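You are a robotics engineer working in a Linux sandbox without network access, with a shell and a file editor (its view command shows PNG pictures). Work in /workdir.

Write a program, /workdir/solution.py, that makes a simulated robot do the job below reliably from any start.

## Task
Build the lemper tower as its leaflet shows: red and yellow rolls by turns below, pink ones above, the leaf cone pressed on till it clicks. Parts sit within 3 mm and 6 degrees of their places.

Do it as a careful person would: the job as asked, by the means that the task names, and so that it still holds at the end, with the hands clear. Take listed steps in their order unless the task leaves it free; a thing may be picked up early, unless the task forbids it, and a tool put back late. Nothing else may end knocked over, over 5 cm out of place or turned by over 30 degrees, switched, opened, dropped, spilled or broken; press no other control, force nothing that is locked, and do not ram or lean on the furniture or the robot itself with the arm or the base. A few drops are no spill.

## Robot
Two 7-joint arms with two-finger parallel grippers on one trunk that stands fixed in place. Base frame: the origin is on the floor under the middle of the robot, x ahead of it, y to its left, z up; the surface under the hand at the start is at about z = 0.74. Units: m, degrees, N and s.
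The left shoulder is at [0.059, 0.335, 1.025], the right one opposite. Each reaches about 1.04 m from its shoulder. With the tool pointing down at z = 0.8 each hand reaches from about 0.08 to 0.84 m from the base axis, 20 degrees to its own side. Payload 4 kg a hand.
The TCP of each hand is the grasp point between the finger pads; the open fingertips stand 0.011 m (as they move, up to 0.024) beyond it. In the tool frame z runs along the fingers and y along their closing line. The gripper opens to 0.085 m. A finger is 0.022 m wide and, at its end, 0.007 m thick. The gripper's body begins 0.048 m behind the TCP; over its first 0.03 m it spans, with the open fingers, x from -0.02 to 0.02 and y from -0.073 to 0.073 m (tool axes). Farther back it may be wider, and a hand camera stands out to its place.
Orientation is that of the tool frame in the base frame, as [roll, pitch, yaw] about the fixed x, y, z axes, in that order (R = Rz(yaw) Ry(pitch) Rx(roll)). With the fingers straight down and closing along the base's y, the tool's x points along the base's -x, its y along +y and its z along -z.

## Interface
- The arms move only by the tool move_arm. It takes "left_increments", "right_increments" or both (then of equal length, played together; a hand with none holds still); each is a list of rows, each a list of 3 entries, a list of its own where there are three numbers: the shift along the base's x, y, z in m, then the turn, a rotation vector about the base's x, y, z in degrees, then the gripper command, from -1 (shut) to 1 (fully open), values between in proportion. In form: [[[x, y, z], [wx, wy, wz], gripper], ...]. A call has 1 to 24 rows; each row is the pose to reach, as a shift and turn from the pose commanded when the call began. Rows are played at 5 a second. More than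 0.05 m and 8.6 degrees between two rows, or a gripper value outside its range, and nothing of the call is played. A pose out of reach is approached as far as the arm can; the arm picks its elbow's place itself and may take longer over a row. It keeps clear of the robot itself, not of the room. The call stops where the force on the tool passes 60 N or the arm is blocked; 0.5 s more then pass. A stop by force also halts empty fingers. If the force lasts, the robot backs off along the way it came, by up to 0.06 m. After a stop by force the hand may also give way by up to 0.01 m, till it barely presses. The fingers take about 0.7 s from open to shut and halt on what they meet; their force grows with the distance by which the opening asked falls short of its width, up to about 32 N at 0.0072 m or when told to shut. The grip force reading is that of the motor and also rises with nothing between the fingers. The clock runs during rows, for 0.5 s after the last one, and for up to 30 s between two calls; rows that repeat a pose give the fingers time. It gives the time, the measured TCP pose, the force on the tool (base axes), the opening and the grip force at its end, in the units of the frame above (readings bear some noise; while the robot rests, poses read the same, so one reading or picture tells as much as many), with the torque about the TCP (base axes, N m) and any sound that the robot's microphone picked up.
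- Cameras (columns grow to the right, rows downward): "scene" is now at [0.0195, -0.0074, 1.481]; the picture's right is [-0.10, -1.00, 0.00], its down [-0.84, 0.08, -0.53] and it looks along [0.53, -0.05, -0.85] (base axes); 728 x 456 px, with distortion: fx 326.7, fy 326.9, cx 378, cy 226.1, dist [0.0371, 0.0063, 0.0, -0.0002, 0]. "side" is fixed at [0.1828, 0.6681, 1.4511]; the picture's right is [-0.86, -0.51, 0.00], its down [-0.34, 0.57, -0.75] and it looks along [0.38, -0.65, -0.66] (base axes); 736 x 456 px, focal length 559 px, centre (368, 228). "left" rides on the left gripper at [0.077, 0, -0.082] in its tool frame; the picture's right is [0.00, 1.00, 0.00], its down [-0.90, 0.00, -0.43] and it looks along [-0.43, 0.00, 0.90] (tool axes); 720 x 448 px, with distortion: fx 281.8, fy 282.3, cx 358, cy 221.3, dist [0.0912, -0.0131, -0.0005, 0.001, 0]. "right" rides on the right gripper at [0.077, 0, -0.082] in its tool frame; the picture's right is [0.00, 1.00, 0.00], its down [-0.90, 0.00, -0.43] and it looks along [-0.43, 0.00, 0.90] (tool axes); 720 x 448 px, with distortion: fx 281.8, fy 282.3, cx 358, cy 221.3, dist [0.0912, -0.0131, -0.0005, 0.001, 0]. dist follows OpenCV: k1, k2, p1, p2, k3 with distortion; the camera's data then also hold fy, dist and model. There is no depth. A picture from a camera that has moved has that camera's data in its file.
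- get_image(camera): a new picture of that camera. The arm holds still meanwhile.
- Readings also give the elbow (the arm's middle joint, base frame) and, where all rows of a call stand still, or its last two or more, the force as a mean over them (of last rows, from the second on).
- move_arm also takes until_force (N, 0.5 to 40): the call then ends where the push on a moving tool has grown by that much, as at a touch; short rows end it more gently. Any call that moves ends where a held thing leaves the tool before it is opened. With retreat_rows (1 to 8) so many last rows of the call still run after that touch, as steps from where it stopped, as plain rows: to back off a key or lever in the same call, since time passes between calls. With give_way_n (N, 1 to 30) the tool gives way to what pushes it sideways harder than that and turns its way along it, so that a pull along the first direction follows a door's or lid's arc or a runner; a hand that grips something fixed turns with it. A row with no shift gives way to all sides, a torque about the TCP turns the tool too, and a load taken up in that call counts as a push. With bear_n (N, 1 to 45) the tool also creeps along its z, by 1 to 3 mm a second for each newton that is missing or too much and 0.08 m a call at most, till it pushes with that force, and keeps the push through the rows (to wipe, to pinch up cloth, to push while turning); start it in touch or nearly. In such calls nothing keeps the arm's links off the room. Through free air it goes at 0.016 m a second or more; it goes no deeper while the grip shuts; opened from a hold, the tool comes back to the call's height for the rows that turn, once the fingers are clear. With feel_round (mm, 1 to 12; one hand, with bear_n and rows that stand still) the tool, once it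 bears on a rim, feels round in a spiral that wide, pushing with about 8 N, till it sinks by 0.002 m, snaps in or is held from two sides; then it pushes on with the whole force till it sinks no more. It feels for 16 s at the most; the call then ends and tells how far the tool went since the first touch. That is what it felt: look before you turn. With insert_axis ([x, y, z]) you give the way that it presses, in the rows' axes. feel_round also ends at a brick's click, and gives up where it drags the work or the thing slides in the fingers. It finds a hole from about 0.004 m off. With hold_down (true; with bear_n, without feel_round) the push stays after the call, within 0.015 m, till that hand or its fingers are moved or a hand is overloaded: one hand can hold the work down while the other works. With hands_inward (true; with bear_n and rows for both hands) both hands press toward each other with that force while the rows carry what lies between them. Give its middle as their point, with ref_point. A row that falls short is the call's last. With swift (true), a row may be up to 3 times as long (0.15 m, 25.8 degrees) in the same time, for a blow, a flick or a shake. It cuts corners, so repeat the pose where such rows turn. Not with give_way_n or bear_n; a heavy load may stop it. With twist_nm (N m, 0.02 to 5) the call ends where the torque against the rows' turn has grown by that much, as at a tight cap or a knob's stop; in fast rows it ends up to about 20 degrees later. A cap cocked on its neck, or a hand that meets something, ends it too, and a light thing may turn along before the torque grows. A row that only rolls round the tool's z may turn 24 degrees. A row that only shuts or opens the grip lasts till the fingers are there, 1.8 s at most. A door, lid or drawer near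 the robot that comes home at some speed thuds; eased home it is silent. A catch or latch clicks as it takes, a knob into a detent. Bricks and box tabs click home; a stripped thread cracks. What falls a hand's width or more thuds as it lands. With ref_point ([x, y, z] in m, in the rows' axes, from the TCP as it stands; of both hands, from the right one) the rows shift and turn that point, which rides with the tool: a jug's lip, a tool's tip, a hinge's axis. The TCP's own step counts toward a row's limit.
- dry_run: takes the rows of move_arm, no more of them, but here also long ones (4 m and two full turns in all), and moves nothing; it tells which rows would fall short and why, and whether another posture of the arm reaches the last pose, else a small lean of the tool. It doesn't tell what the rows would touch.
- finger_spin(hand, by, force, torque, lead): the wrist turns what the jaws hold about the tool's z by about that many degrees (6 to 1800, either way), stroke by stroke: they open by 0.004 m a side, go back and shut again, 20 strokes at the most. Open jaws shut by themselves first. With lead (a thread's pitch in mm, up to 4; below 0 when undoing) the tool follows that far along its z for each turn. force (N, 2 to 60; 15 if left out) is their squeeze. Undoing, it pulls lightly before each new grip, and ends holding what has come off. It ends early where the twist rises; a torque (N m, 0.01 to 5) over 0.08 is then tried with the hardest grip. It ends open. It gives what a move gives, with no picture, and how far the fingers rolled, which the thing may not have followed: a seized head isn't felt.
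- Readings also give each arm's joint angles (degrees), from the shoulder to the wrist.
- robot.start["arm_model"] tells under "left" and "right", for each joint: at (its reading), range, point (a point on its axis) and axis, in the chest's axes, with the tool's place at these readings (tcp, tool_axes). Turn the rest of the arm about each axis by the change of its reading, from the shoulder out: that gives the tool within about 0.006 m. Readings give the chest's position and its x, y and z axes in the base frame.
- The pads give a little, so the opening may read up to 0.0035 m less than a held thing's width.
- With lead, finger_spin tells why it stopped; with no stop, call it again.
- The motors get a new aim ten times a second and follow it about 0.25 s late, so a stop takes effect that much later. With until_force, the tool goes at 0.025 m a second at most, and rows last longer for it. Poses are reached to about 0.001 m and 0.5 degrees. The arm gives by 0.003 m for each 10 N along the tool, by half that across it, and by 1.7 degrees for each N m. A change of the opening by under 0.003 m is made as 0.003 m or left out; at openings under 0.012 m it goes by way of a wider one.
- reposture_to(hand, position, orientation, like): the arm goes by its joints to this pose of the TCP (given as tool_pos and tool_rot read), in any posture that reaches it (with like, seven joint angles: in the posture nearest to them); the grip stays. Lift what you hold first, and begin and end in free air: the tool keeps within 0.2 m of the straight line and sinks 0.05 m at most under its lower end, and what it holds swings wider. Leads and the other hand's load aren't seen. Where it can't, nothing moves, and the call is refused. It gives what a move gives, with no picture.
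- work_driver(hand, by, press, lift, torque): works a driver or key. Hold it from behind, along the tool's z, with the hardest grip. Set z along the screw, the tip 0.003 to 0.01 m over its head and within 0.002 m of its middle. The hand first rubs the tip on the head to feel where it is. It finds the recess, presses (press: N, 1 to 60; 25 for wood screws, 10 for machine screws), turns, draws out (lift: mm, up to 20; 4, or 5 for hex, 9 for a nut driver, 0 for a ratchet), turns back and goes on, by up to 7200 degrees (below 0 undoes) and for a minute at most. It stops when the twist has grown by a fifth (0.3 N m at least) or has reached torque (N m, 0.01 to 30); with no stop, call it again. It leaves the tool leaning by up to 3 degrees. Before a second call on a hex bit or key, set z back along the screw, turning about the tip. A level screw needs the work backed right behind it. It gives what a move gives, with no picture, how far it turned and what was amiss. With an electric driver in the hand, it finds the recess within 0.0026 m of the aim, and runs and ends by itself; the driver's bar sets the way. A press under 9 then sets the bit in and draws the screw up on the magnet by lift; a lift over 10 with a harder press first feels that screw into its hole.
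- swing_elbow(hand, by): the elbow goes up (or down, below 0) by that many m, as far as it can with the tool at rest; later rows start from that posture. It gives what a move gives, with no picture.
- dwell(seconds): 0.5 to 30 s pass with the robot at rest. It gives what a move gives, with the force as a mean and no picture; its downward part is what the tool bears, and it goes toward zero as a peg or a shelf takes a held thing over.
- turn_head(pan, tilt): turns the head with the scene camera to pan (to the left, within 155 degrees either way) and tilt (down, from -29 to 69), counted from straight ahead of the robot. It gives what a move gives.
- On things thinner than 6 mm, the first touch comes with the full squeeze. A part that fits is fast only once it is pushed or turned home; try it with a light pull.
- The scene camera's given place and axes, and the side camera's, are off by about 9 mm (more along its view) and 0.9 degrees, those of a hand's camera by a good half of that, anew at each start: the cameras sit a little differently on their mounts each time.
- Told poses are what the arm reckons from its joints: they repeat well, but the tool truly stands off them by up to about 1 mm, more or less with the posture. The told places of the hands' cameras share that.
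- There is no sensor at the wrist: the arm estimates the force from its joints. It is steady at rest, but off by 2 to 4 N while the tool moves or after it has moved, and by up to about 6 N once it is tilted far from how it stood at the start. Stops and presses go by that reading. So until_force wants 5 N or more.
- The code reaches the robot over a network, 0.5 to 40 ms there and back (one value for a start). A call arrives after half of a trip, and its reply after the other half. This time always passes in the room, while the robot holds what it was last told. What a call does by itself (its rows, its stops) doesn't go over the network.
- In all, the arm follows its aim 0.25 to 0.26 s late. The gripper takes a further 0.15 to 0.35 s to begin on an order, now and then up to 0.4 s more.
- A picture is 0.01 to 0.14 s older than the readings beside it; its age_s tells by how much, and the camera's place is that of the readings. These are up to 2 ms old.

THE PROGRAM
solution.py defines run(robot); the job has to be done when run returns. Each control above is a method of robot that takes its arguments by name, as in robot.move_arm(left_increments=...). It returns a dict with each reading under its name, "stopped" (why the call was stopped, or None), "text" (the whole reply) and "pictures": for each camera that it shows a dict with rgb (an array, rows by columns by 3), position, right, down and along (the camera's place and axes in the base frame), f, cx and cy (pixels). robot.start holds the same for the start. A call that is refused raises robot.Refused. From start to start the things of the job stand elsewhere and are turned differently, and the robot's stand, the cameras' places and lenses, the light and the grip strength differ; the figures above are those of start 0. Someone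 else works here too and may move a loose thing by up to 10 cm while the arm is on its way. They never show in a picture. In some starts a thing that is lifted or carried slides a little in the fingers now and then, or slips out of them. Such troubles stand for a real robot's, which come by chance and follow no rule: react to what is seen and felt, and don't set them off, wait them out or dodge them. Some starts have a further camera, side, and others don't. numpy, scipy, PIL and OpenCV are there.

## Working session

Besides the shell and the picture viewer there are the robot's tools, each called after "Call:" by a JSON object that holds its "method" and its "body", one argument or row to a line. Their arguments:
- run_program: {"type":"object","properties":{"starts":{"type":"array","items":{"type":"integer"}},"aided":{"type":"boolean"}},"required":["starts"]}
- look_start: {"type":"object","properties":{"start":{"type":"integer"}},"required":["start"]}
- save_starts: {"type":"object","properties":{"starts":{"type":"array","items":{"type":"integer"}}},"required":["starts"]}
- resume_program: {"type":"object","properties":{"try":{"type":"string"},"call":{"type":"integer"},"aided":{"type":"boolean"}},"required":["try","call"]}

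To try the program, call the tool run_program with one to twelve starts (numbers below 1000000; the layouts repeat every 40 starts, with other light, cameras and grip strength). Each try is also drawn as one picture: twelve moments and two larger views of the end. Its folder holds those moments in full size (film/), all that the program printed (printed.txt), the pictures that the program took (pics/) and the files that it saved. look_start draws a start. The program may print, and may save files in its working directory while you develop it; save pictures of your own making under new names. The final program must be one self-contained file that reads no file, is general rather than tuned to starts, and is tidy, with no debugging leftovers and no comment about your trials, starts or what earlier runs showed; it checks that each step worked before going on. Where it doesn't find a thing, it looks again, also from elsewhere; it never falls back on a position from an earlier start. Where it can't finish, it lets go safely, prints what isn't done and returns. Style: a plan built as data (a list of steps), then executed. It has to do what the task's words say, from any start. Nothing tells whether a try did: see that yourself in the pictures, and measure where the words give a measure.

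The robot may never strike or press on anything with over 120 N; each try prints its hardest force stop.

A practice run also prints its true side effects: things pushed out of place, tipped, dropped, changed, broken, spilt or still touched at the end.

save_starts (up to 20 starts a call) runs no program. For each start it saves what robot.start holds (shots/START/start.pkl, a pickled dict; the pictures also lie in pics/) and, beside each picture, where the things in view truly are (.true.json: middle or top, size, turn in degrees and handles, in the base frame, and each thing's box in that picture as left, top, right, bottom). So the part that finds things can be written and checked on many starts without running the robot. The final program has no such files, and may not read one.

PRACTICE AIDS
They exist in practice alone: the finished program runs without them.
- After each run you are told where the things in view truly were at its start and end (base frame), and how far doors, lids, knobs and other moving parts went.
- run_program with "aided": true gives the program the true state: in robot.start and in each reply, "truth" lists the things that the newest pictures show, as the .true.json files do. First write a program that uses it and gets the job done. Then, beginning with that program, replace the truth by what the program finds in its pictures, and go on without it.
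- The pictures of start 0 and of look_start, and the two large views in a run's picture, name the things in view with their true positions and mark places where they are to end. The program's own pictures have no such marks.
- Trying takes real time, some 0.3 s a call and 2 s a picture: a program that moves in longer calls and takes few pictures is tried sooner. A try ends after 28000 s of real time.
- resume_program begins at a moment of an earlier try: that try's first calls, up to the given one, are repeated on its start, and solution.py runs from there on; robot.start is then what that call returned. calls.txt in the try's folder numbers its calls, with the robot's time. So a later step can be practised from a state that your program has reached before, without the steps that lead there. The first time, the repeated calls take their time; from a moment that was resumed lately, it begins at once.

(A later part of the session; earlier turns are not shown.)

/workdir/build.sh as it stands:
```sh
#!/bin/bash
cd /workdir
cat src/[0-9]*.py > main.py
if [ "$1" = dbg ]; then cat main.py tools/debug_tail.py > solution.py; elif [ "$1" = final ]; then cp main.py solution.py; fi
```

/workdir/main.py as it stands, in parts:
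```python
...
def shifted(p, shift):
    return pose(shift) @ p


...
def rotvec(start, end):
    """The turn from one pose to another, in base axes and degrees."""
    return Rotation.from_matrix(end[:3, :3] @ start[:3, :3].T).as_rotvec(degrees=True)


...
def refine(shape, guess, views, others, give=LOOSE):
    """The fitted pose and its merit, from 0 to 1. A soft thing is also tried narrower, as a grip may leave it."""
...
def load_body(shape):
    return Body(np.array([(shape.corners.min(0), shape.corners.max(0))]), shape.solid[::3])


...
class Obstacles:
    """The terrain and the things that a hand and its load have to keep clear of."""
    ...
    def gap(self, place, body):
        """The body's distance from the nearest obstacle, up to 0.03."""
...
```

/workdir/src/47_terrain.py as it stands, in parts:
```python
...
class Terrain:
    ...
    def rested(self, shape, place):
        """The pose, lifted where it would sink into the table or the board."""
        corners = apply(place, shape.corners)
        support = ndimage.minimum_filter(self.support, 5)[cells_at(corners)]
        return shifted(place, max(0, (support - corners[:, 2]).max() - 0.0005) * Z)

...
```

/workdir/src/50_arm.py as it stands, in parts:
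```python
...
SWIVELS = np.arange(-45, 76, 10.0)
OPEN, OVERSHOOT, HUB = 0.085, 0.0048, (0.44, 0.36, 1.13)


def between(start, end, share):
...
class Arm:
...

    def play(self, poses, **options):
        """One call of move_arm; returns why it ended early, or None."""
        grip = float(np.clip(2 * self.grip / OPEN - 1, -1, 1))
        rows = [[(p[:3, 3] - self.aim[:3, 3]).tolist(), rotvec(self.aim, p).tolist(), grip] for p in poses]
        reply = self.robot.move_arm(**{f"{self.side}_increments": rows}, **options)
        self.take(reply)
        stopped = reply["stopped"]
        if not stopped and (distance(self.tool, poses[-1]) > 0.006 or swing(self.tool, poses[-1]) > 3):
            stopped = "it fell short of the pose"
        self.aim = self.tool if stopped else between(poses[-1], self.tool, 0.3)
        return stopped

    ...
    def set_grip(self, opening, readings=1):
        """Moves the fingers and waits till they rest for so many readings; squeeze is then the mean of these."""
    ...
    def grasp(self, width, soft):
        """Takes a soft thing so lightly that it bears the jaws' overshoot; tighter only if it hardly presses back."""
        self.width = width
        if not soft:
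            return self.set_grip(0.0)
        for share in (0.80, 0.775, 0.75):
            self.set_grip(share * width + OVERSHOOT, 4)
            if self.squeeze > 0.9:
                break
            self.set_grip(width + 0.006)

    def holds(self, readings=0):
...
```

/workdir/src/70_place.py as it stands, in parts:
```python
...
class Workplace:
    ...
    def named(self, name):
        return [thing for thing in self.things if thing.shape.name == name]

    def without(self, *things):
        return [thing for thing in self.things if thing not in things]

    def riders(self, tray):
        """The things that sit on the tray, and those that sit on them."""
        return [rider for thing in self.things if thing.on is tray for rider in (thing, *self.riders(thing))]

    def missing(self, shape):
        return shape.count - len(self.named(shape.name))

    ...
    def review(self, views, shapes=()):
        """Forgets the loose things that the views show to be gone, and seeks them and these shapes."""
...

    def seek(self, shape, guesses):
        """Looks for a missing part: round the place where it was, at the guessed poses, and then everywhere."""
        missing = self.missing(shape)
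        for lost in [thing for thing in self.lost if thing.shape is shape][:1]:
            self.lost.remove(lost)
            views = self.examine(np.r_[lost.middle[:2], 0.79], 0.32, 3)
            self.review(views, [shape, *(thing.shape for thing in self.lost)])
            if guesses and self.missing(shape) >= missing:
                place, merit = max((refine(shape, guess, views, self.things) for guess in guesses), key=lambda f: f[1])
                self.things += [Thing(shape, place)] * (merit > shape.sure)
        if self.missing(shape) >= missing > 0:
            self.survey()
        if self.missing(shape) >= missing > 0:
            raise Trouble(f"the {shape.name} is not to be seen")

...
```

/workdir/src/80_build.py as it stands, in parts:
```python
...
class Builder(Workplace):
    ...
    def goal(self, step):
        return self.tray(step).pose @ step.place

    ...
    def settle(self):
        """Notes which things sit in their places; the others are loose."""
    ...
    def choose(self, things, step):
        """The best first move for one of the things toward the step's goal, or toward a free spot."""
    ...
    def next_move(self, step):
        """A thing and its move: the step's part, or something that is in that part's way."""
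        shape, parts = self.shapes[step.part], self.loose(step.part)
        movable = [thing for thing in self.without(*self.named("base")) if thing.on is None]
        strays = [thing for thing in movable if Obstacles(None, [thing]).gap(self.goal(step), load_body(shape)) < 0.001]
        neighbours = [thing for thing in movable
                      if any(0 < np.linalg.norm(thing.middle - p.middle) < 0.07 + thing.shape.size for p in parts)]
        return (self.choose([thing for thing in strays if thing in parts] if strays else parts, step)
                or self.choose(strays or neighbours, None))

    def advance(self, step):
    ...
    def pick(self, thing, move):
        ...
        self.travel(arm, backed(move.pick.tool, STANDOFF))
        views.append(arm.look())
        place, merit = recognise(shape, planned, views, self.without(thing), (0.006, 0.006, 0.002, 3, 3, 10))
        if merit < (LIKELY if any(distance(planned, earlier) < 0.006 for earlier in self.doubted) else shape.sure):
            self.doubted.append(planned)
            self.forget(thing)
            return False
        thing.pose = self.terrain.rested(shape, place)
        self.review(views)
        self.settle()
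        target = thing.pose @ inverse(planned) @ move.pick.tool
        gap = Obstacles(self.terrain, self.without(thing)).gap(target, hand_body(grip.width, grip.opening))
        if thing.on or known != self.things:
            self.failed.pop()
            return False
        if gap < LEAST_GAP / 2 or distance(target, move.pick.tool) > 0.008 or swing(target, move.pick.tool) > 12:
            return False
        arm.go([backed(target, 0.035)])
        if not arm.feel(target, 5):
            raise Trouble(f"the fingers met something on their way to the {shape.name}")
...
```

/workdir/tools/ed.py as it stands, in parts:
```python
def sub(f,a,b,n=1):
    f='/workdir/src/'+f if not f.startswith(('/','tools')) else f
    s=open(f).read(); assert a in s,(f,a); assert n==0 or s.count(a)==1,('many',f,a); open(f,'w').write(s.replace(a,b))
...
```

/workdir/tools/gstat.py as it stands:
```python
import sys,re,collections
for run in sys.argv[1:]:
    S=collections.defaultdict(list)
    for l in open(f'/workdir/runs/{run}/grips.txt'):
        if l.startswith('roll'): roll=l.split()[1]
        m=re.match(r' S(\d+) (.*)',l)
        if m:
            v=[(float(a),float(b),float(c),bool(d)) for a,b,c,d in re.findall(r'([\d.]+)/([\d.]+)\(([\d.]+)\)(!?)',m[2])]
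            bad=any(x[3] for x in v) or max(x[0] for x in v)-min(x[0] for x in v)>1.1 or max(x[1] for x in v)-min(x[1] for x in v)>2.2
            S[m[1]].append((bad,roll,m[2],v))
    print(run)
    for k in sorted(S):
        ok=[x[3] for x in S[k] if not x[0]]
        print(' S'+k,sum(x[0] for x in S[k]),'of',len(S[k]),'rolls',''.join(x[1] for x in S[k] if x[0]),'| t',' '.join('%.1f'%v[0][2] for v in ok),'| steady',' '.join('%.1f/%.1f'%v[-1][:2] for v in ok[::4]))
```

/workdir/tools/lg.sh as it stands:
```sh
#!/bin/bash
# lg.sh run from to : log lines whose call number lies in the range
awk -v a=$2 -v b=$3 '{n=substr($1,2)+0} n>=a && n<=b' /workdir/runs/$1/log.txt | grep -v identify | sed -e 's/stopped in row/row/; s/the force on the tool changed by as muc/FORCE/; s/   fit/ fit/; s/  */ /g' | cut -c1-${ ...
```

Call:
{"method": "run_program", "body": {
  "starts": [41,7,49],
  "aided": true
}}

```text
start 41: the program ran to its end; ended at 1133 s after 789 calls; force stops 0; side effects: none; picture: runs/041_start41/film.png
truly, at the start (base frame, m): tower base middle [0.453, 0.111, 0.816], turned -91.0 degrees; bamboo spacer middle [0.601, -0.313, 0.752], turned 87.0 degrees; upper tier middle [0.448, -0.129, 0.773], turned -91.0 degrees; red party roll middle [0.347, 0.28, 0.766], turned -61.0 degrees; yellow party roll middle [0.338, 0.373, 0.766], turned 123.0 degrees; red party roll middle [0.459, 0.466, 0.766], turned -89.0 degrees; yellow party roll middle [0.545, 0.499, 0.766], turned -84.0 degrees; red party roll middle [0.554, 0.375, 0.766], turned -128.0 degrees; yellow party roll middle [0.456, 0.296, 0.766], turned -89.0 degrees; pink party roll middle [0.356, 0.518, 0.766], turned -46.0 degrees; pink party roll middle [0.436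, 0.377, 0.766], turned 54.0 degrees; pink party roll middle [0.549, 0.286, 0.766], turned 17.0 degrees; leaf cone middle [0.474, -0.268, 0.762], turned 165.0 degrees; tower parts board middle [0.453, 0.111, 0.744], turned -91.0 degrees; tower leaflet middle [0.716, 0.29, 0.873], turned -94.0 degrees
truly, at the end (base frame, m): tower base middle [0.462, 0.14, 0.816], turned -91.0 degrees; bamboo spacer middle [0.601, -0.313, 0.752], turned 87.0 degrees; upper tier middle [0.448, -0.129, 0.773], turned -91.0 degrees; red party roll middle [0.347, 0.281, 0.766], turned -62.0 degrees; yellow party roll middle [0.338, 0.373, 0.766], turned 123.0 degrees; red party roll middle [0.46, 0.465, 0.766], turned -89.0 degrees; yellow party roll middle [0.546, 0.499, 0.766], turned -83.0 degrees; red party roll middle [0.554, 0.375, 0.766], turned -128.0 degrees; yellow party roll middle [0.457, 0.295, 0.766], turned -88.0 degrees; pink party roll middle [0.356, 0.517, 0.766], turned -46.0 degrees; pink party roll middle [0.435, 0.376, 0.766], turned 54.0 degrees; pink party roll middle [0.548, 0.286, 0.766], turned 17.0 degrees; leaf cone middle [0.475, -0.265, 0.762], turned 129.0 degrees; tower parts board middle [0.453, 0.111, 0.744], turned -91.0 degrees; tower leaflet middle [0.716, 0.29, 0.873], turned -94.0 degrees

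start 7: the program ran to its end; ended at 1094 s after 773 calls; force stops 0; side effects: none; picture: runs/041_start7/film.png
truly, at the start (base frame, m): tower base middle [0.432, 0.035, 0.816], turned -91.0 degrees; bamboo spacer middle [0.284, -0.362, 0.769], turned 128.0 degrees; upper tier middle [0.428, -0.205, 0.773], turned -91.0 degrees; red party roll middle [0.28, 0.22, 0.759], turned -137.0 degrees; yellow party roll middle [0.354, 0.306, 0.766], turned -95.0 degrees; red party roll middle [0.424, 0.369, 0.766], turned -63.0 degrees; yellow party roll middle [0.55, 0.458, 0.766], turned -158.0 degrees; red party roll middle [0.52, 0.303, 0.766], turned -95.0 degrees; yellow party roll middle [0.41, 0.211, 0.766], turned -6.0 degrees; pink party roll middle [0.331, 0.402, 0.766], turned 54.0 degrees; pink party roll middle [0.437, 0.305, 0.766], turned -95.0 degrees; pink party roll middle [0.511, 0.203, 0.766], turned 44.0 degrees; leaf cone middle [0.452, -0.355, 0.762], turned 175.0 degrees; tower parts board middle [0.432, 0.035, 0.744], turned -91.0 degrees
truly, at the end (base frame, m): tower base middle [0.432, 0.035, 0.816], turned -91.0 degrees; bamboo spacer middle [0.284, -0.362, 0.769], turned 128.0 degrees; upper tier middle [0.428, -0.205, 0.773], turned -91.0 degrees; red party roll middle [0.277, 0.225, 0.757], turned -138.0 degrees; yellow party roll middle [0.354, 0.306, 0.766], turned -95.0 degrees; red party roll middle [0.425, 0.369, 0.766], turned -64.0 degrees; yellow party roll middle [0.549, 0.458, 0.766], turned -158.0 degrees; red party roll middle [0.52, 0.302, 0.766], turned -95.0 degrees; yellow party roll middle [0.41, 0.211, 0.766], turned -7.0 degrees; pink party roll middle [0.331, 0.402, 0.766], turned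 53.0 degrees; pink party roll middle [0.438, 0.304, 0.766], turned -95.0 degrees; pink party roll middle [0.51, 0.202, 0.766], turned 43.0 degrees; leaf cone middle [0.452, -0.359, 0.762], turned -149.0 degrees; tower parts board middle [0.432, 0.035, 0.744], turned -91.0 degrees; drip pan middle [0.569, -0.635, 0.75], turned -90.0 degrees; pan support middle [0.539, 0.37, 0.451], turned -90.0 degrees

start 49: the program ran to its end; ended at 1114 s after 781 calls; force stops 0; side effects: none; picture: runs/041_start49/film.png
truly, at the start (base frame, m): tower base middle [0.567, -0.003, 0.816], turned -93.0 degrees; bamboo spacer middle [0.704, -0.404, 0.752], turned -93.0 degrees; upper tier middle [0.685, -0.242, 0.772], turned 82.0 degrees; red party roll middle [0.495, 0.187, 0.766], turned -90.0 degrees; yellow party roll middle [0.5, 0.272, 0.766], turned -97.0 degrees; red party roll middle [0.588, 0.352, 0.766], turned -91.0 degrees; yellow party roll middle [0.671, 0.347, 0.766], turned -90.0 degrees; red party roll middle [0.666, 0.262, 0.766], turned -97.0 degrees; yellow party roll middle [0.578, 0.182, 0.766], turned -91.0 degrees; pink party roll middle [0.507, 0.42, 0.766], turned -16.0 degrees; pink party roll middle [0.581, 0.29, 0.766], turned 90.0 degrees; pink party roll middle [0.661, 0.177, 0.766], turned -91.0 degrees; leaf cone middle [0.551, -0.423, 0.762], turned -98.0 degrees; tower parts board middle [0.567, -0.003, 0.744], turned -93.0 degrees
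truly, at the end (base frame, m): tower base middle [0.574, -0.032, 0.816], turned -94.0 degrees; bamboo spacer middle [0.704, -0.404, 0.752], turned -93.0 degrees; upper tier middle [0.685, -0.242, 0.772], turned 82.0 degrees; red party roll middle [0.495, 0.185, 0.766], turned -91.0 degrees; yellow party roll middle [0.499, 0.272, 0.766], turned -98.0 degrees; red party roll middle [0.587, 0.351, 0.766], turned -91.0 degrees; yellow party roll middle [0.671, 0.346, 0.766], turned -90.0 degrees; red party roll middle [0.666, 0.261, 0.766], turned -97.0 degrees; yellow party roll middle [0.578, 0.181, 0.766], turned -91.0 degrees; pink party roll middle [0.507, 0.419, 0.766], turned -15.0 degrees; pink party roll middle [0.581, 0.289, 0.766], turned 90.0 degrees; pink party roll middle [0.661, 0.176, 0.766], turned -91.0 degrees; leaf cone middle [0.551, -0.423, 0.762], turned -98.0 degrees; tower parts board middle [0.567, -0.003, 0.744], turned -93.0 degrees
```

```bash
cd /workdir && python3 tools/gstat.py $(ls runs | grep -E '^041_') | sed -e 's/| t .*| steady/|/' | cut -c1-130;  head -14 runs/041_start41/grips.txt; grep -hE '!|/[0-9]{2}\.|/[5-9]\.' runs/041_start*/grips.txt | grep -v ^roll | cut -c1-100 | sort | head -40
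```

```text
041_start41
 S0 3 of 18 rolls 156 | 38.4/0.0 38.0/0.2 36.9/0.1 38.4/0.1
 S1 2 of 18 rolls 16 | 36.5/1.0 35.7/1.0 36.1/1.1 35.7/1.3
 S2 3 of 18 rolls 247 | 35.7/1.9 35.0/1.3 35.0/2.3 35.3/2.0
 S3 3 of 18 rolls 037 | 37.2/0.4 38.0/0.0 38.4/0.0 37.6/0.1
 S4 0 of 18 rolls  | 38.0/0.0 38.4/0.1 37.2/0.0 38.0/0.3 38.0/0.0
 S5 5 of 18 rolls 01348 | 35.7/1.9 35.7/1.3 35.7/1.8 35.7/1.3
041_start49
 S0 2 of 18 rolls 27 | 37.2/1.0 38.4/0.4 38.4/0.3 36.7/0.5
 S1 0 of 18 rolls  | 35.7/1.8 35.9/0.9 36.3/1.5 36.3/1.4 35.7/0.9
 S2 4 of 18 rolls 3467 | 35.7/0.7 35.7/1.0 35.7/1.8 35.9/1.2
 S3 1 of 18 rolls 3 | 38.4/0.1 38.0/0.2 38.4/0.1 37.6/0.9 37.6/0.2
 S4 1 of 18 rolls 4 | 38.4/0.3 38.0/0.0 38.4/0.0 38.4/0.0 37.2/0.5
 S5 3 of 18 rolls 457 | 35.3/1.7 35.7/1.4 35.7/1.6 35.3/1.2
041_start7
 S0 4 of 18 rolls 0357 | 37.2/1.8 37.2/0.9 38.4/0.1 36.8/0.0
 S1 1 of 18 rolls 0 | 35.6/1.4 35.6/0.8 35.6/1.6 35.6/0.7 35.2/0.7
 S2 0 of 18 rolls  | 35.6/0.3 35.6/1.9 35.6/1.0 35.6/0.7 35.2/0.8
 S3 2 of 18 rolls 07 | 38.4/0.3 38.4/0.1 38.4/0.0 38.0/0.1
 S4 2 of 18 rolls 28 | 38.4/0.7 38.0/0.1 38.4/0.2 38.0/0.0
 S5 1 of 18 rolls 6 | 35.2/0.8 35.6/1.9 36.0/1.3 35.6/1.7 35.2/0.6

roll 0 right red roll [0.348 0.278 0.767] lean 1
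 S1 36.5/1.3(1.7) 36.5/0.7(0.7) 36.5/1.0(0.7) 
 S2 35.7/1.4(3.1) 35.7/1.3(0.7) 35.7/1.9(0.7) 
 S3 37.6/0.8(1.3) 37.6/1.2(0.7) 37.2/0.4(0.7) 
 S4 38.0/0.0(2.0) 38.0/0.1(0.7) 38.0/0.0(0.7) 
 S5 35.7/1.3(3.5) 35.7/1.5(0.8) 35.7/1.9(0.7) 
 S0 38.4/0.1(1.9) 38.4/0.0(0.7) 38.4/0.0(0.8) 
 S1 35.7/1.9(2.2) 35.7/1.2(0.7) 35.7/1.5(0.7) 
 S2 35.3/1.3(2.5) 35.3/2.0(0.7) 35.3/1.7(0.7) 
 S3 37.6/1.2(1.1)! 37.6/0.9(0.7) 37.6/1.1(0.7) 37.2/0.4(1.3) 
 S4 38.0/0.2(1.8) 38.0/0.4(0.7) 38.0/0.5(0.7) 
 S5 30.0/13.5(4.0) 35.7/0.6(0.7)! 35.7/1.2(0.7) 35.7/1.3(1.3) 
 S0 38.4/0.0(1.9) 38.4/0.0(0.8) 38.4/0.0(0.7) 
 S0 32.3/12.9(1.8) 36.7/0.6(0.7)! 36.7/0.7(0.8) 36.7/0.6(1.3) 
 S0 35.0/16.3(1.6) 37.6/0.0(0.9)! 37.2/0.6(1.5) 37.2/0.5(1.4) 
 S0 36.4/0.1(2.4)! 36.8/0.5(0.7) 36.8/0.6(0.7) 36.8/0.6(1.3) 
 S0 36.4/0.1(2.5)! 36.4/0.2(0.7) 36.8/0.6(0.7) 36.8/0.7(1.3) 
 S0 36.9/0.4(2.3)! 37.2/1.6(0.7) 36.9/0.8(0.7) 36.9/0.9(1.3) 
 S0 36.9/0.6(2.6)! 36.9/1.4(0.7) 36.9/0.6(0.7) 36.9/1.2(1.3) 
 S0 37.2/0.1(2.5)! 37.2/0.1(0.7) 37.2/0.1(0.7) 37.2/0.0(1.3) 
 S0 37.6/1.1(2.6)! 37.2/0.6(0.8) 37.6/0.1(0.7) 37.2/0.7(1.3) 
 S0 43.2/1.7(2.2)! 37.2/0.4(0.7) 37.2/0.6(0.7) 37.2/0.2(1.3) 
 S1 30.4/11.7(2.8) 36.5/0.7(0.6)! 36.1/1.5(0.7) 36.1/0.8(1.3) 
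 S1 35.0/2.3(2.5) 36.9/1.5(0.6)! 36.5/1.4(0.7) 36.5/1.4(1.3) 
 S1 44.8/2.0(2.8)! 36.8/1.9(0.7) 36.8/1.7(0.7) 37.2/1.3(1.3) 
 S2 29.6/9.5(3.1) 35.7/0.1(0.6)! 35.7/1.1(0.7) 35.7/1.3(1.3) 
 S2 30.0/13.0(2.8) 35.3/0.5(0.8)! 36.1/0.3(0.7) 35.7/0.4(1.3) 
 S2 35.7/0.4(3.6)! 35.7/0.6(0.7) 35.7/0.6(0.7) 35.7/0.5(1.3) 
 S2 35.9/1.5(3.2)! 35.7/1.0(0.7) 35.7/1.5(0.7) 35.7/1.9(1.3) 
 S2 35.9/2.1(3.0)! 35.7/1.0(0.7) 35.7/0.5(0.8) 35.7/0.7(1.3) 
 S2 36.5/0.0(3.7)! 36.1/1.1(1.4) 35.7/7.7(1.5) 44.8/0.0(0.9)! 
 S2 36.5/0.2(3.4)! 36.1/0.4(0.7) 36.1/1.1(0.8) 36.1/1.2(1.3) 
 S3 36.9/0.2(1.8)! 37.6/1.1(0.7) 37.2/1.2(0.8) 37.2/0.9(1.3) 
 S3 36.9/1.7(1.9)! 36.9/1.1(0.7) 36.9/1.2(0.8) 36.9/0.9(1.3) 
 S3 37.6/1.2(1.1)! 37.6/0.9(0.7) 37.6/1.1(0.7) 37.2/0.4(1.3) 
 S3 40.0/1.5(1.2)! 36.8/0.8(0.7) 36.8/1.4(0.7) 36.8/0.7(1.3) 
 S3 42.4/1.4(1.1)! 37.2/1.6(1.5) 37.2/1.0(0.7) 37.2/1.1(1.3) 
 S3 46.0/1.1(1.6)! 37.2/1.0(0.7) 36.7/0.7(0.7) 37.2/0.9(1.3) 
 S4 37.2/0.1(2.6)! 37.2/0.8(0.7) 37.2/0.2(0.7) 37.2/1.0(1.4) 
 S4 37.6/0.0(2.4)! 37.6/0.4(0.7) 37.6/0.7(0.7) 37.6/0.3(1.3) 
 S4 37.6/0.1(2.4)! 37.6/0.5(0.7) 37.6/0.4(0.7) 37.6/0.5(1.3) 
 S5 30.0/13.5(4.0) 35.7/0.6(0.7)! 35.7/1.2(0.7) 35.7/1.3(1.3) 
 S5 30.8/0.0(4.2) 36.1/0.6(0.5)! 35.7/1.7(0.7) 35.7/0.5(1.3) 
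 S5 34.8/0.0(4.2)! 35.2/1.1(0.7) 35.2/0.7(0.7) 35.2/0.8(1.3) 
 S5 35.3/0.1(4.1)! 35.7/0.1(0.7) 35.9/0.8(0.7) 35.9/1.1(1.3) 
 S5 35.7/0.0(4.4)! 35.9/0.6(0.7) 35.9/1.0(0.7) 35.9/1.0(1.3) 
 S5 35.9/1.5(3.9)! 35.9/1.3(0.7) 35.9/1.5(0.8) 35.9/1.2(1.3) 
 S5 36.1/0.2(4.1)! 36.1/0.6(0.7) 36.1/1.5(0.7) 36.1/0.5(1.4) 
 S5 36.1/0.2(4.4)! 36.1/0.9(1.3) 35.7/0.2(1.3) 35.7/0.7(1.3) 
 S5 36.9/0.1(4.1)! 36.9/0.1(0.7) 36.9/0.0(0.7) 36.9/0.0(1.3) 
```

```bash
cd /workdir && cat tools/ed.py && python3 - <<'EOF'
import sys; sys.path.insert(0,'tools')
from ed import *
sub('50_arm.py','''    def play(self, poses, **options):
        """One call of move_arm; returns why it ended early, or None."""
        grip = float(np.clip(2 * self.grip / OPEN - 1, -1, 1))
        rows = [[(p[:3, 3] - self.aim[:3, 3]).tolist(), rotvec(self.aim, p).tolist(), grip] for p in poses]
''','''    def play(self, poses, wider=0.0, **options):
        """One call of move_arm, the fingers that much wider than the grip; returns why it ended early, or None."""
        grips = np.clip(2 * (np.full(len(poses), self.grip) + wider) / OPEN - 1, -1, 1).tolist()
        rows = [[(p[:3, 3] - self.aim[:3, 3]).tolist(), rotvec(self.aim, p).tolist(), g] for p, g in zip(poses, grips)]
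''')
sub('50_arm.py','''        """Takes a soft thing so lightly that it bears the jaws' overshoot; tighter only if it hardly presses back."""
        self.width = width
        if not soft:
            return self.set_grip(0.0)
        for share in (0.80, 0.775, 0.75):
            self.set_grip(share * width + OVERSHOOT, 4)
            if self.squeeze > 0.9:
                break
            self.set_grip(width + 0.006)
''','''        """Takes a soft thing slowly, and so lightly that it bears the jaws' overshoot; tighter only if it is slack."""
        self.width = width
        if not soft:
            return self.set_grip(0.0)
        for share in (0.80, 0.77, 0.74):
            self.set_grip(max(self.grip, width + 0.010))
            self.grip = share * width + OVERSHOOT
            self.play([shifted(self.aim, 0.0003 * k * Z) for k in range(len(CLOSING))], CLOSING)
            self.set_grip(self.grip, 4)
            if self.squeeze > 0.5:
                break
''')
sub('50_arm.py','''OPEN, OVERSHOOT, HUB = 0.085, 0.0048, (0.44, 0.36, 1.13)
''','''OPEN, OVERSHOOT, HUB = 0.085, 0.0048, (0.44, 0.36, 1.13)
CLOSING = np.array([0.0128, 0.0088, 0.0058, 0.0031, 0])
''')
EOF
./build.sh dbg
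```

```text
def sub(f,a,b,n=1):
    f='/workdir/src/'+f if not f.startswith(('/','tools')) else f
    s=open(f).read(); assert a in s,(f,a); assert n==0 or s.count(a)==1,('many',f,a); open(f,'w').write(s.replace(a,b))
def between(f,a,b,new):
    f='/workdir/src/'+f if not f.startswith(('/','tools')) else f
    s=open(f).read(); i=s.index(a); j=s.index(b,i+1) if b else len(s); open(f,'w').write(s[:i]+new+s[j:])
```

```bash
cd /workdir && tools/lg.sh 034_start17 92 116 210
```

```text
[93 p31] fit#31 base 2 v1 d[ 0.6 -0.2 -1.5] r[ 0. 0. -0.] share 0.92 
[93 p31] fit#32 red roll 1 v1 d[0.5 0.1 0.1] r[-0. 0.1 0.4] share 0.86 
[93 p31] recognise red roll (0.4264 0.0048 0.7753 t0.1 h-87.7) merit 0.82 band 1.00
[93 p31] check OK red roll d[-0.6 0.2 0. ] misfit 0.24
[93 p31] choose == red roll left cost 6.3 w38 (0.433 0.174 0.786 lean 1 cam -89)->(0.539 -0.055 0.798 lean 0 cam -58) 
[95 p32] fit#33 red roll 1 v1 d[-0.7 -3.5 -1.9] r[-0.8 -0.6 0.3] share 0.81 
[95 p32] fit#34 red roll 1 v1 d[-0.9 -4. -1.1] r[-1.2 -0.2 0.3] share 0.75 
[95 p32] recognise red roll (0.4321 0.1711 0.7643 t0.6 h1.3) merit 0.73 band 1.00
[97 p32] move {'until_force': 5} [0.4321, 0.1714, 0.7972] F [-3.9, 0.4, 1.8] op 0.048 0.1 row 5 (left hand): FORCEh 
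[98 p32] move {'until_force': 5} [0.4323, 0.1702, 0.7963] F [-2.1, 0.9, 3.1] op 0.048 0.3 row 3 (left hand): FORCEh 
[98 p32] !! Trouble: the fingers met something on their way to the red roll.
[99 p32] choose == red roll left cost 4.3 w38 (0.432 0.171 0.786 lean 1 cam 91)->(0.539 -0.055 0.798 lean 0 cam -58) 
[102 p33] fit#35 red roll 1 v1 d[ 0.2 -0.5 -1.5] r[ 0.6 0.8 -0.3] share 0.82 
[102 p33] recognise red roll (0.4324 0.1706 0.7645 t0.5 h1.0) merit 0.75 band 1.00
[104 p33] move {'until_force': 5} [0.433, 0.1698, 0.7961] F [-2.6, -0.9, 3.1] op 0.048 0.6 row 6 (left hand): FORCEh 
[105 p33] TRUE yellow party roll [0.494, 0.194, 0.766] yaw -84.0 tilt 0
[105 p33] move {'until_force': 5} [0.4324, 0.1697, 0.7946] F [0.0, -0.3, 3.9] op 0.048 0.3 row 3 (left hand): FORCEh 
[105 p33] !! Trouble: the fingers met something on their way to the red roll.
[106 p33] choose == red roll left cost 4.7 w38 (0.432 0.170 0.786 lean 0 cam -89)->(0.539 -0.055 0.798 lean 0 cam -58) 
[109 p34] fit#36 red roll 1 v1 d[-0.3 0.3 -1.7] r[-0.9 -0.5 0.2] share 0.80 
[109 p34] fit#37 red roll 1 v1 d[-0.7 -0.1 -0.9] r[-1. 0.1 0.6] share 0.75 
[109 p34] recognise red roll (0.4321 0.1709 0.7644 t0.6 h1.2) merit 0.73 band 1.00
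[111 p34] move {'until_force': 5} [0.4316, 0.1716, 0.7958] F [-4.1, -0.2, 0.8] op 0.048 0.1 row 6 (left hand): FORCEh 
[112 p34] move {'until_force': 5} [0.4323, 0.171, 0.7956] F [-2.5, -1.0, 4.7] op 0.048 0.1 row 3 (left hand): FORCEh 
[112 p34] !! Trouble: the fingers met something on their way to the red roll.
[113 p34] choose == red roll left cost 5.3 w38 (0.432 0.166 0.786 lean 14 cam -89)->(0.542 -0.060 0.797 lean 15 cam -58) 
```

```bash
cd /workdir && grep -E "TRUE.*(roll|base)" runs/034_start17/log.txt | head -16; tools/lg.sh 034_start17 113 120 200; python3 tools/rp.py 034_start17 fit35
```

```text
[1 p0] TRUE tower base [0.501, 0.006, 0.816] yaw -88.0 tilt 0
[1 p0] TRUE red party roll [0.432, 0.17, 0.766] yaw -179.0 tilt 0
[1 p0] TRUE yellow party roll [0.394, 0.343, 0.766] yaw -80.0 tilt 0
[1 p0] TRUE red party roll [0.488, 0.361, 0.766] yaw -86.0 tilt 0
[1 p0] TRUE yellow party roll [0.594, 0.429, 0.766] yaw 43.0 tilt 0
[1 p0] TRUE red party roll [0.568, 0.325, 0.766] yaw -150.0 tilt 0
[1 p0] TRUE yellow party roll [0.494, 0.191, 0.766] yaw -86.0 tilt 0
[1 p0] TRUE pink party roll [0.42, 0.429, 0.766] yaw 70.0 tilt 0
[1 p0] TRUE pink party roll [0.491, 0.276, 0.766] yaw -92.0 tilt 0
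[1 p0] TRUE pink party roll [0.585, 0.229, 0.766] yaw -129.0 tilt 0
[57 p21] TRUE red party roll [0.568, 0.324, 0.796] yaw -149.0 tilt 0
[59 p22] TRUE red party roll [0.554, 0.203, 0.836] yaw -92.0 tilt 0
[60 p22] TRUE red party roll [0.537, 0.071, 0.837] yaw -29.0 tilt 0
[62 p23] TRUE red party roll [0.537, 0.071, 0.811] yaw -29.0 tilt 0
[65 p24] TRUE red party roll [0.537, 0.072, 0.778] yaw -28.0 tilt 0
[81 p27] TRUE red party roll [0.488, 0.361, 0.796] yaw -86.0 tilt 0
[113 p34] choose == red roll left cost 5.3 w38 (0.432 0.166 0.786 lean 14 cam -89)->(0.542 -0.060 0.797 lean 15 cam -58) 
[117 p36] fit#38 red roll 1 v2 d[ 0. -0.4 -0.9] r[ 0.1 -0.3 -0.1] share 0.81 
[117 p36] fit#39 red roll 1 v2 d[-0.3 -0.7 -0.5] r[-0.1 0.1 0.2] share 0.75 
[117 p36] recognise red roll (0.4321 0.1705 0.7652 t0.8 h1.1) merit 0.71 band 1.00
[119 p36] TRUE yellow party roll [0.495, 0.198, 0.766] yaw -85.0 tilt 0
[119 p36] move {'until_force': 5} [0.4317, 0.1654, 0.7856] F [-0.4, 1.4, 0.4] op 0.048 0.2 Traceback (most recent call last):
  File "/workdir/tools/rp.py", line 42, in <module>
    ims+=[cv2.resize(bgr(R.view(int(a[1:])-1)),None,fx=.75,fy=.75,interpolation=cv2.INTER_AREA)] if a[0]=='p' else R.draw(int(a))
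                                                                                                                          ~~~^^^
ValueError: invalid literal for int() with base 10: 'fit35'
```

View /workdir/view/a.png

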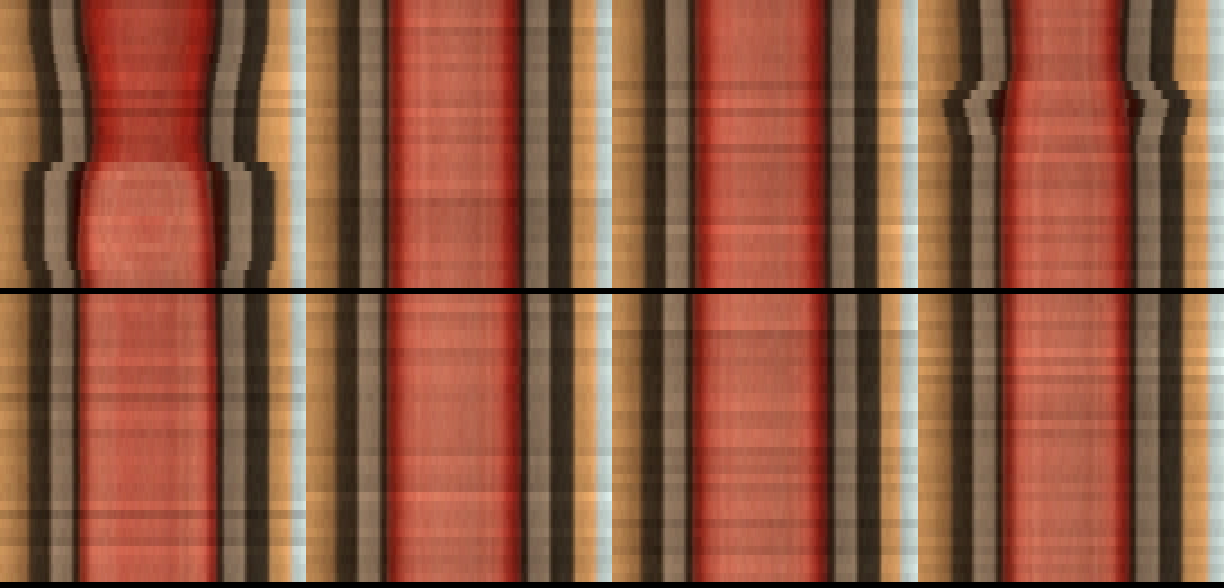

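```bash
cd /workdir && python3 tools/rp.py 034_start17 p33 35
```

```text
(no output)
```

View /workdir/view/a.png

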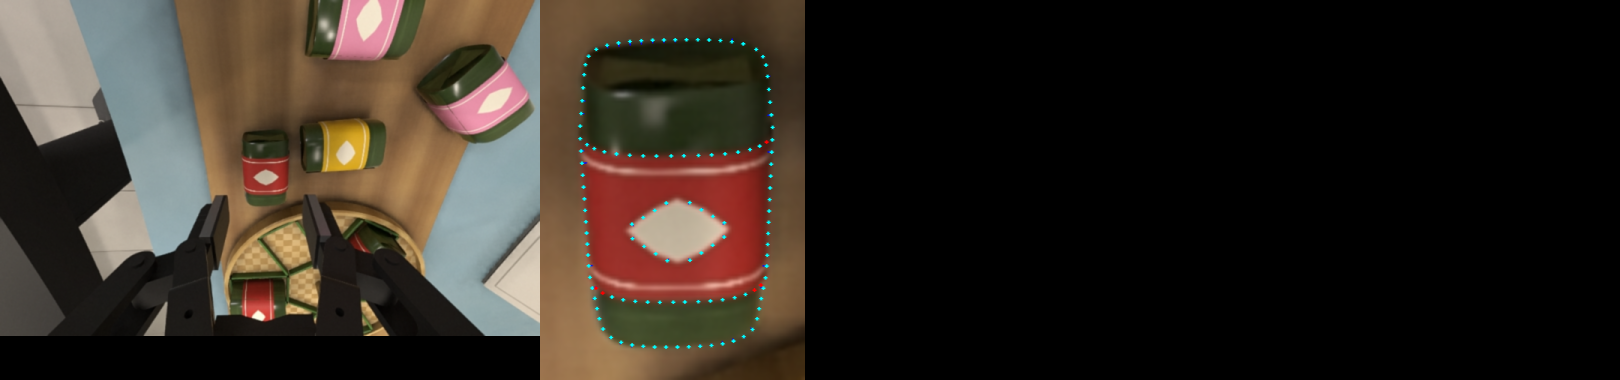

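```bash
cd /workdir && grep -E "search (yellow|red)" runs/034_start17/log.txt | cut -c1-220 | head; cat src/45_find.py
```

```text
[45 p20] search red roll 20 views -> ['(0.4348 0.1676 0.7659 t0.0 h1.5)', '(0.4894 0.3607 0.7638 t0.4 h93.7)', '(0.5676 0.3253 0.7667 t0.6 h31.1)']
[45 p20] search yellow roll 20 views -> ['(0.3957 0.3438 0.7644 t0.2 h101.0)', '(0.5943 0.4289 0.7657 t3.4 h45.2)', '(0.4963 0.1880 0.7663 t0.4 h93.9)']
[71 p26] search red roll 1 views -> ['(0.4329 0.1746 0.7646 t0.6 h1.0)']
[146 p44] search yellow roll 3 views -> ['(0.4952 0.1993 0.7654 t0.6 h95.1)']
[170 p50] search yellow roll 1 views -> ['(0.3976 0.3465 0.7647 t0.9 h99.6)']
# ------------------------------------------------------------------------------ finding parts

CELL = 0.005
GRID = np.stack(np.meshgrid(*(np.arange(a, b, CELL) for a, b in WORK_AREA), [0], indexing="ij"), -1)[:, :, 0]
EVEN_FLOOR = np.full(GRID.shape[:2], BOARD_Z)
LOOSE = (0.008, 0.008, 0.005, 12, 12, 15)
LIKELY, SURE = 0.36, 0.5


def showing(shape, place, view, others):
    """The share of the shape that the view shows, times its scale there in pixels a millimetre."""
    weights = shape.visible(apply(inverse(place), view.eye))
    seen = view.sees(apply(place, shape.skin.points[weights > 0]), others)
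    share = (weights[weights > 0] * seen).sum() / weights.sum()
    return share, view.focal[0] / np.linalg.norm(view.eye - place[:3, 3]) / 1000


def best_views(shape, place, views, others, count):
    """Up to so many views that show the shape well and from different sides, and their joint worth."""
    worth = np.array([share ** 2 * scale * (share > 0.3 and scale > 0.45)
                      for share, scale in (showing(shape, place, view, others) for view in views)])
    rays = unit(np.array([view.eye for view in views]) - place[:3, 3])
    chosen, left = [], worth.copy()
    while len(chosen) < count and left.max() > 0:
        chosen.append(int(np.argmax(left)))
        left *= 0.4 + 0.6 * ramp(np.linalg.norm(rays - rays[chosen[-1]], axis=1), 0.1, 0.6)
        left[chosen] = 0
    return [views[k] for k in chosen], worth[chosen].sum()


def agreement(shape, place, views, others, shifts=np.zeros((1, 3))):
    """How well the views' colours match the shape's at this place, for each of the shifts."""
    hits, area = np.zeros((len(shifts), len(COLOURS))), np.full(len(COLOURS), 1e-9)
    for view in views:
        weights = shape.visible(apply(inverse(place), view.eye))
        keep = np.flatnonzero(weights)
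        keep = keep[view.sees(apply(place, shape.skin.points[keep]), others)]
        points, colours = apply(place, shape.skin.points[keep]), shape.skin.colours[keep]
        moves = view.project(place[:3, 3] + shifts) - view.project(place[:3, 3])
        shares = np.eye(len(COLOURS))[colours] * weights[keep, None] / np.linalg.norm(view.eye - place[:3, 3])
        hits += view.colour(view.project(points) + moves[:, None], colours) @ shares
        area += shares.sum(0)
    return (hits / np.sqrt(area)).sum(1) / np.sqrt(area).sum()


def refine(shape, guess, views, others, give=LOOSE):
    """The fitted pose and its merit, from 0 to 1. A soft thing is also tried narrower, as a grip may leave it."""
    best = (guess, -1.0)
    for form in [shape, *shape.dented] if shape.soft else [shape]:
        place, share = fit([Thing(form, guess)], views, give, others=others)
        merit = float(np.sqrt(share) * agreement(form, place, views, others)[0])
        if merit < best[1] + 0.01:
            break
        best = (shape.square(place), merit)
        if not 0.28 < merit < 0.74:
            break
    return best


def band_match(roll, place, views, others):
    """How well the views show the band as broken by the diamond on top and by the gap below, from 0 to 1."""
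    points, normals = roll.band_spots
    misses, total = 0.0, 1e-6
    for view in views:
        weights = np.maximum(facing(apply(inverse(place), view.eye), points, normals) - 0.2, 0)
        weights = weights * view.sees(apply(place, points), others)
        pixels = view.project(apply(place, points))
        strongest = np.max([view.colour(pixels, colour) for colour in (roll.cue, WHITE, GREEN)], 0)
        misses += weights @ (strongest - view.colour(pixels, roll.paint(points)))
        total += weights.sum()
    return 1 - misses / total


def recognise(shape, guess, views, others, give=LOOSE):
    """Like refine, but also tries the other sides that a roll may have up."""
    if not isinstance(shape, Roll):
        return refine(shape, guess, views, others, give)
    fits = [refine(shape, guess @ flip, views, others, give) for flip in shape.rests[:4]]
    scores = [merit ** 0.5 * band_match(shape, place, views, others) ** 2 for place, merit in fits]
    return fits[np.argmax(np.multiply(scores, (1.08, 1, 1, 1)))]


def in_hand(shape, inside, view):
    """A held thing's pose in the tool frame, or None. It was last at inside, but may have slid or turned.

    A round thing shows little of its lean from there, so it takes more to believe that it has moved.
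    """
    shape, fits = shape.pressed(inside[1, :3], view.opening), []
    swings = (0, -15, 15) if shape.soft else (0,)
    spins = (0, -6, 6) if isinstance(shape, Tray) else (0,)
    for x, z, degrees, spin in product(np.multiply((0, -1, 1, -2, 2), 0.007), np.arange(4) * 0.007, swings, spins):
        guess = Thing(shape, view.tool @ pose(x * X + z * Z) @ turn(Y, degrees) @ inside @ turn(Z, spin))
        give = (0.005, 0.001, 0.004, 0.7, 8 if degrees else shape.sway, 1.5)
        place, share = fit([guess], [view], give, view.tool, reaches=(10, 7, 5, 3, 2, 1.5))
        odds = 1 if not fits else 0.6 if shape.round else 0.75 if degrees else 0.9
        fits.append((odds * share * agreement(shape, place, [view], [])[0] ** 0.5, share, inverse(view.tool) @ place))
        if max(share for _, share, _ in fits[:len(spins)]) > 0.6:
            break
    _, share, place = max(fits, key=lambda f: f[0])
    return place if share > (0.25 if shape.round else 0.35) else None


def lying(shape, rest, point):
    """The pose in which the shape lies in this rest with its cue over the point."""
    corners = apply(rest, shape.corners)
    cue = apply(rest, shape.skin.points[shape.skin.colours == shape.cue].mean(0))
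    return shifted(rest, (*(point[:2] - cue[:2]), point[2] - corners[:, 2].min()))


def scan(shape, rest, point, views, others):
    """The best of the poses in one rest, turned and shifted about the point."""
    span, step, degrees = shape.scan
    shifts = square_grid(span, step)
    upright = rest[2, 2] > 0.99 and shape.round
    best = (-1, None)
    for yaw in [0] if upright else np.arange(0, shape.period, degrees):
        place = lying(shape, turn(Z, yaw) @ rest, point)
        scores = agreement(shape, place, views, others, shifts)
        best = max(best, (scores.max(), shifted(place, shifts[np.argmax(scores)])), key=lambda b: b[0])
    return best


def samples(views, points, colours, others=()):
    """For each view, how much the points look like each colour; nan where it shows the hand or a thing."""
    layers = np.full((len(colours), len(views), len(points)), np.nan, np.float32)
    for k, view in enumerate(views):
        seen = np.flatnonzero(np.linalg.norm(points - view.eye, axis=1) < 0.7)
        seen = seen[view.sees(points[seen])]
        column, row = np.rint(view.project(points[seen])).astype(int).T
        free = ~view.cover(others)[row, column]
        layers[:, k, seen[free]] = view.maps[row[free], column[free]][:, colours].T / 255
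    return layers


def top_view(views, level, colours, others=()):
    points = (GRID + np.multiply.outer(level, Z)).reshape(-1, 3)
    return samples(views, points, colours, others).reshape(len(colours), -1, *GRID.shape[:2])


def average(layers):
    return np.nansum(layers, 0) / (np.isfinite(layers).sum(0) + 0.3)


def grown(mask, margin):
    """The cells within the margin of the mask."""
    return ndimage.distance_transform_edt(~mask) * CELL <= margin if mask.any() else mask


def footprints(things, margin):
    """The grid's cells that lie under the things, or within the margin of them."""
    covered = np.zeros(GRID.shape[:2], np.uint8)
    for thing in things:
        cells = (apply(thing.pose, thing.shape.corners)[:, :2] - GRID[0, 0, :2]) / CELL
        cv2.fillConvexPoly(covered, cv2.convexHull(np.rint(cells[:, ::-1] * 16).astype(np.int32)), 1, shift=4)
    return grown(covered > 0, margin)


def seeds(shape, views, others, floor):
    """A map of where the shape's cue shows over the floor, apart from the things that are known."""
    others = [thing for thing in others if shape.cue == BAMBOO or not isinstance(thing.shape, Tray)]
    hints, area = np.zeros(floor.shape), np.isfinite(floor) & ~footprints(others, 0.005)
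    for level in shape.levels:
        cue = average(ramp(top_view(views, np.nan_to_num(floor) + level, [shape.cue], others)[0], 0.55, 0.95))
        hints = np.maximum(hints, ndimage.gaussian_filter(cue * area, shape.blob / CELL) * area)
    return hints


def identify(shape, point, views, others):
    """The pose and merit of the best match of the shape near a point that it may lie on."""
    middle = lying(shape, shape.rests[0], point)
    views, worth = best_views(shape, middle, views, others, 5)
    if not views:
        return middle, 0.0
    found = sorted((scan(shape, rest, point, views[:3], others) for rest in shape.rests), key=lambda f: -f[0])
    fits = [refine(shape, place, views, others) for score, place in found if score > max(0.35, 0.7 * found[0][0])]
    place, merit = max(fits, key=lambda f: f[1], default=(middle, 0.0))
    if merit > 0.8 * LIKELY:
        place, merit = recognise(shape, place, views, others)
    return place, merit * min(1, np.sqrt(worth * shape.size / 0.045))


def search(shape, views, others, wanted, floor):
    """Up to so many new things of this shape; floor tells the height at which each cell may bear one."""
    hints, found = seeds(shape, views, others, floor), []
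    for _ in range(wanted + 7):
        cell = np.unravel_index(np.argmax(hints), hints.shape)
        if hints[cell] < 0.06 or sum(merit > SURE for merit, _ in found) == wanted:
            break
        known = [*others, *(thing for _, thing in found)]
        place, merit = identify(shape, GRID[cell] + floor[cell] * Z, views, known)
        thing = Thing(shape, place)
        hints[np.linalg.norm(GRID - GRID[cell], axis=-1) < 2.5 * shape.blob] = 0
        if merit > LIKELY and all(np.linalg.norm(thing.middle - other.middle) > 0.025 for other in known):
            found.append((merit, thing))
            hints[footprints([thing], 0.012)] = 0
    return [thing for _, thing in sorted(found, key=lambda f: -f[0])[:wanted]]
```

```bash
cd /workdir && python3 - <<'EOF'
import sys; sys.path.insert(0,'tools')
from ed import *
sub('80_build.py','''        self.review(views)
        self.settle()
        target =''','''        self.review(views)
        self.remeasure(self.neighbours([thing], 0.045), views)
        self.settle()
        target =''')
sub('80_build.py','''        movable = [thing for thing in self.without(*self.named("base")) if thing.on is None]
        strays = [thing for thing in movable if Obstacles(None, [thing]).gap(self.goal(step), load_body(shape)) < 0.001]
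        neighbours = [thing for thing in movable
                      if any(0 < np.linalg.norm(thing.middle - p.middle) < 0.07 + thing.shape.size for p in parts)]
        return (self.choose([thing for thing in strays if thing in parts] if strays else parts, step)
                or self.choose(strays or neighbours, None))
''','''        strays = [thing for thing in self.movable()
                  if Obstacles(None, [thing]).gap(self.goal(step), load_body(shape)) < 0.001]
        return (self.choose([thing for thing in strays if thing in parts] if strays else parts, step)
                or self.choose(strays or self.neighbours(parts, 0.07), None))
''')
sub('70_place.py','''    def missing(self, shape):''','''    def movable(self):
        return [thing for thing in self.without(*self.named("base")) if thing.on is None]

    def neighbours(self, things, reach):
        """The loose things that come about that near to the middle of one of these."""
        return [other for other in self.movable()
                if any(0 < np.linalg.norm(other.middle - thing.middle) < reach + other.shape.size for thing in things)]

    def missing(self, shape):''')
sub('70_place.py','''    def seek(self, shape, guesses):''','''    def remeasure(self, things, views):
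        """Makes the poses of loose things more exact, where the views show them well."""
        for thing in things:
            place, merit = refine(thing.shape, thing.pose, views, self.without(thing), (0.004, 0.004, 0.001, 2, 2, 4))
            if merit > 0.6 and not self.riders(thing):
                thing.pose = self.terrain.rested(thing.shape, place)

    def seek(self, shape, guesses):''')
EOF
./build.sh dbg; cat src/47_terrain.py | sed -n 60,96p
```

```text
        return shifted(place, max(0, (support - corners[:, 2]).max() - 0.0005) * Z)

    def ground(self, views, points, things):
        """Through which points some view sees the table or the board, and which points any view sees."""
        table, wood = samples(views, points, [TABLE, WOOD], things)
        board = grown(self.board, CELL)
        for layer, view in zip(wood, views):
            rays = points - view.eye
            layer *= board[cells_at(view.eye + rays * ((BOARD_Z - view.eye[2]) / np.minimum(rays[:, 2:], -1e-3)))]
        return (table + wood > 0.7).any(0), np.isfinite(table).any(0)

    def measure(self, views, things):
        """Gives the clutter, which is all that the things do not account for, the heights it may have."""
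        inner = ~grown(~self.table, 0.01) & ~footprints(things, 0.003) & ~self.leaflet
        free, seen = self.ground(views, GRID[inner] + self.support[inner][:, None] * Z, things)
        clutter = np.zeros_like(inner)
        clutter[inner] = seen & ~free
        clutter = ndimage.binary_opening(clutter, np.ones((3, 3)))
        levels = np.r_[0.004:0.06:0.006, 0.06:self.tall:0.02]
        points = (GRID[clutter][:, None] + (TABLE_Z + levels)[:, None] * Z).reshape(-1, 3)
        free = self.ground(views, points, things)[0].reshape(-1, len(levels))
        heights = np.zeros(inner.shape)
        heights[clutter] = np.where(free.any(1), levels[free.argmax(1)], self.tall)
        self.flatten_sieve(heights, average(top_view(views, TABLE_Z, [WOOD, YELLOW], things).sum(0)))
        self.lay_out(np.where(self.unseen, self.tall, heights))

    @staticmethod
    def flatten_sieve(heights, golden):
        """A small round golden patch is the sieve disc, which is flat but for its knob."""
        labels, count = ndimage.label(heights > 0)
        for patch in (labels == k + 1 for k in range(count)):
            middle, radius = cv2.minEnclosingCircle(GRID[patch][:, :2].astype(np.float32) * 1000)
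            if 30 < radius < 55 and golden[patch].mean() > 0.3:
                knob = np.linalg.norm(GRID[patch][:, :2] * 1000 - middle, axis=1) < 10
                heights[patch] = np.where(knob, 0.021, 0.004)
```

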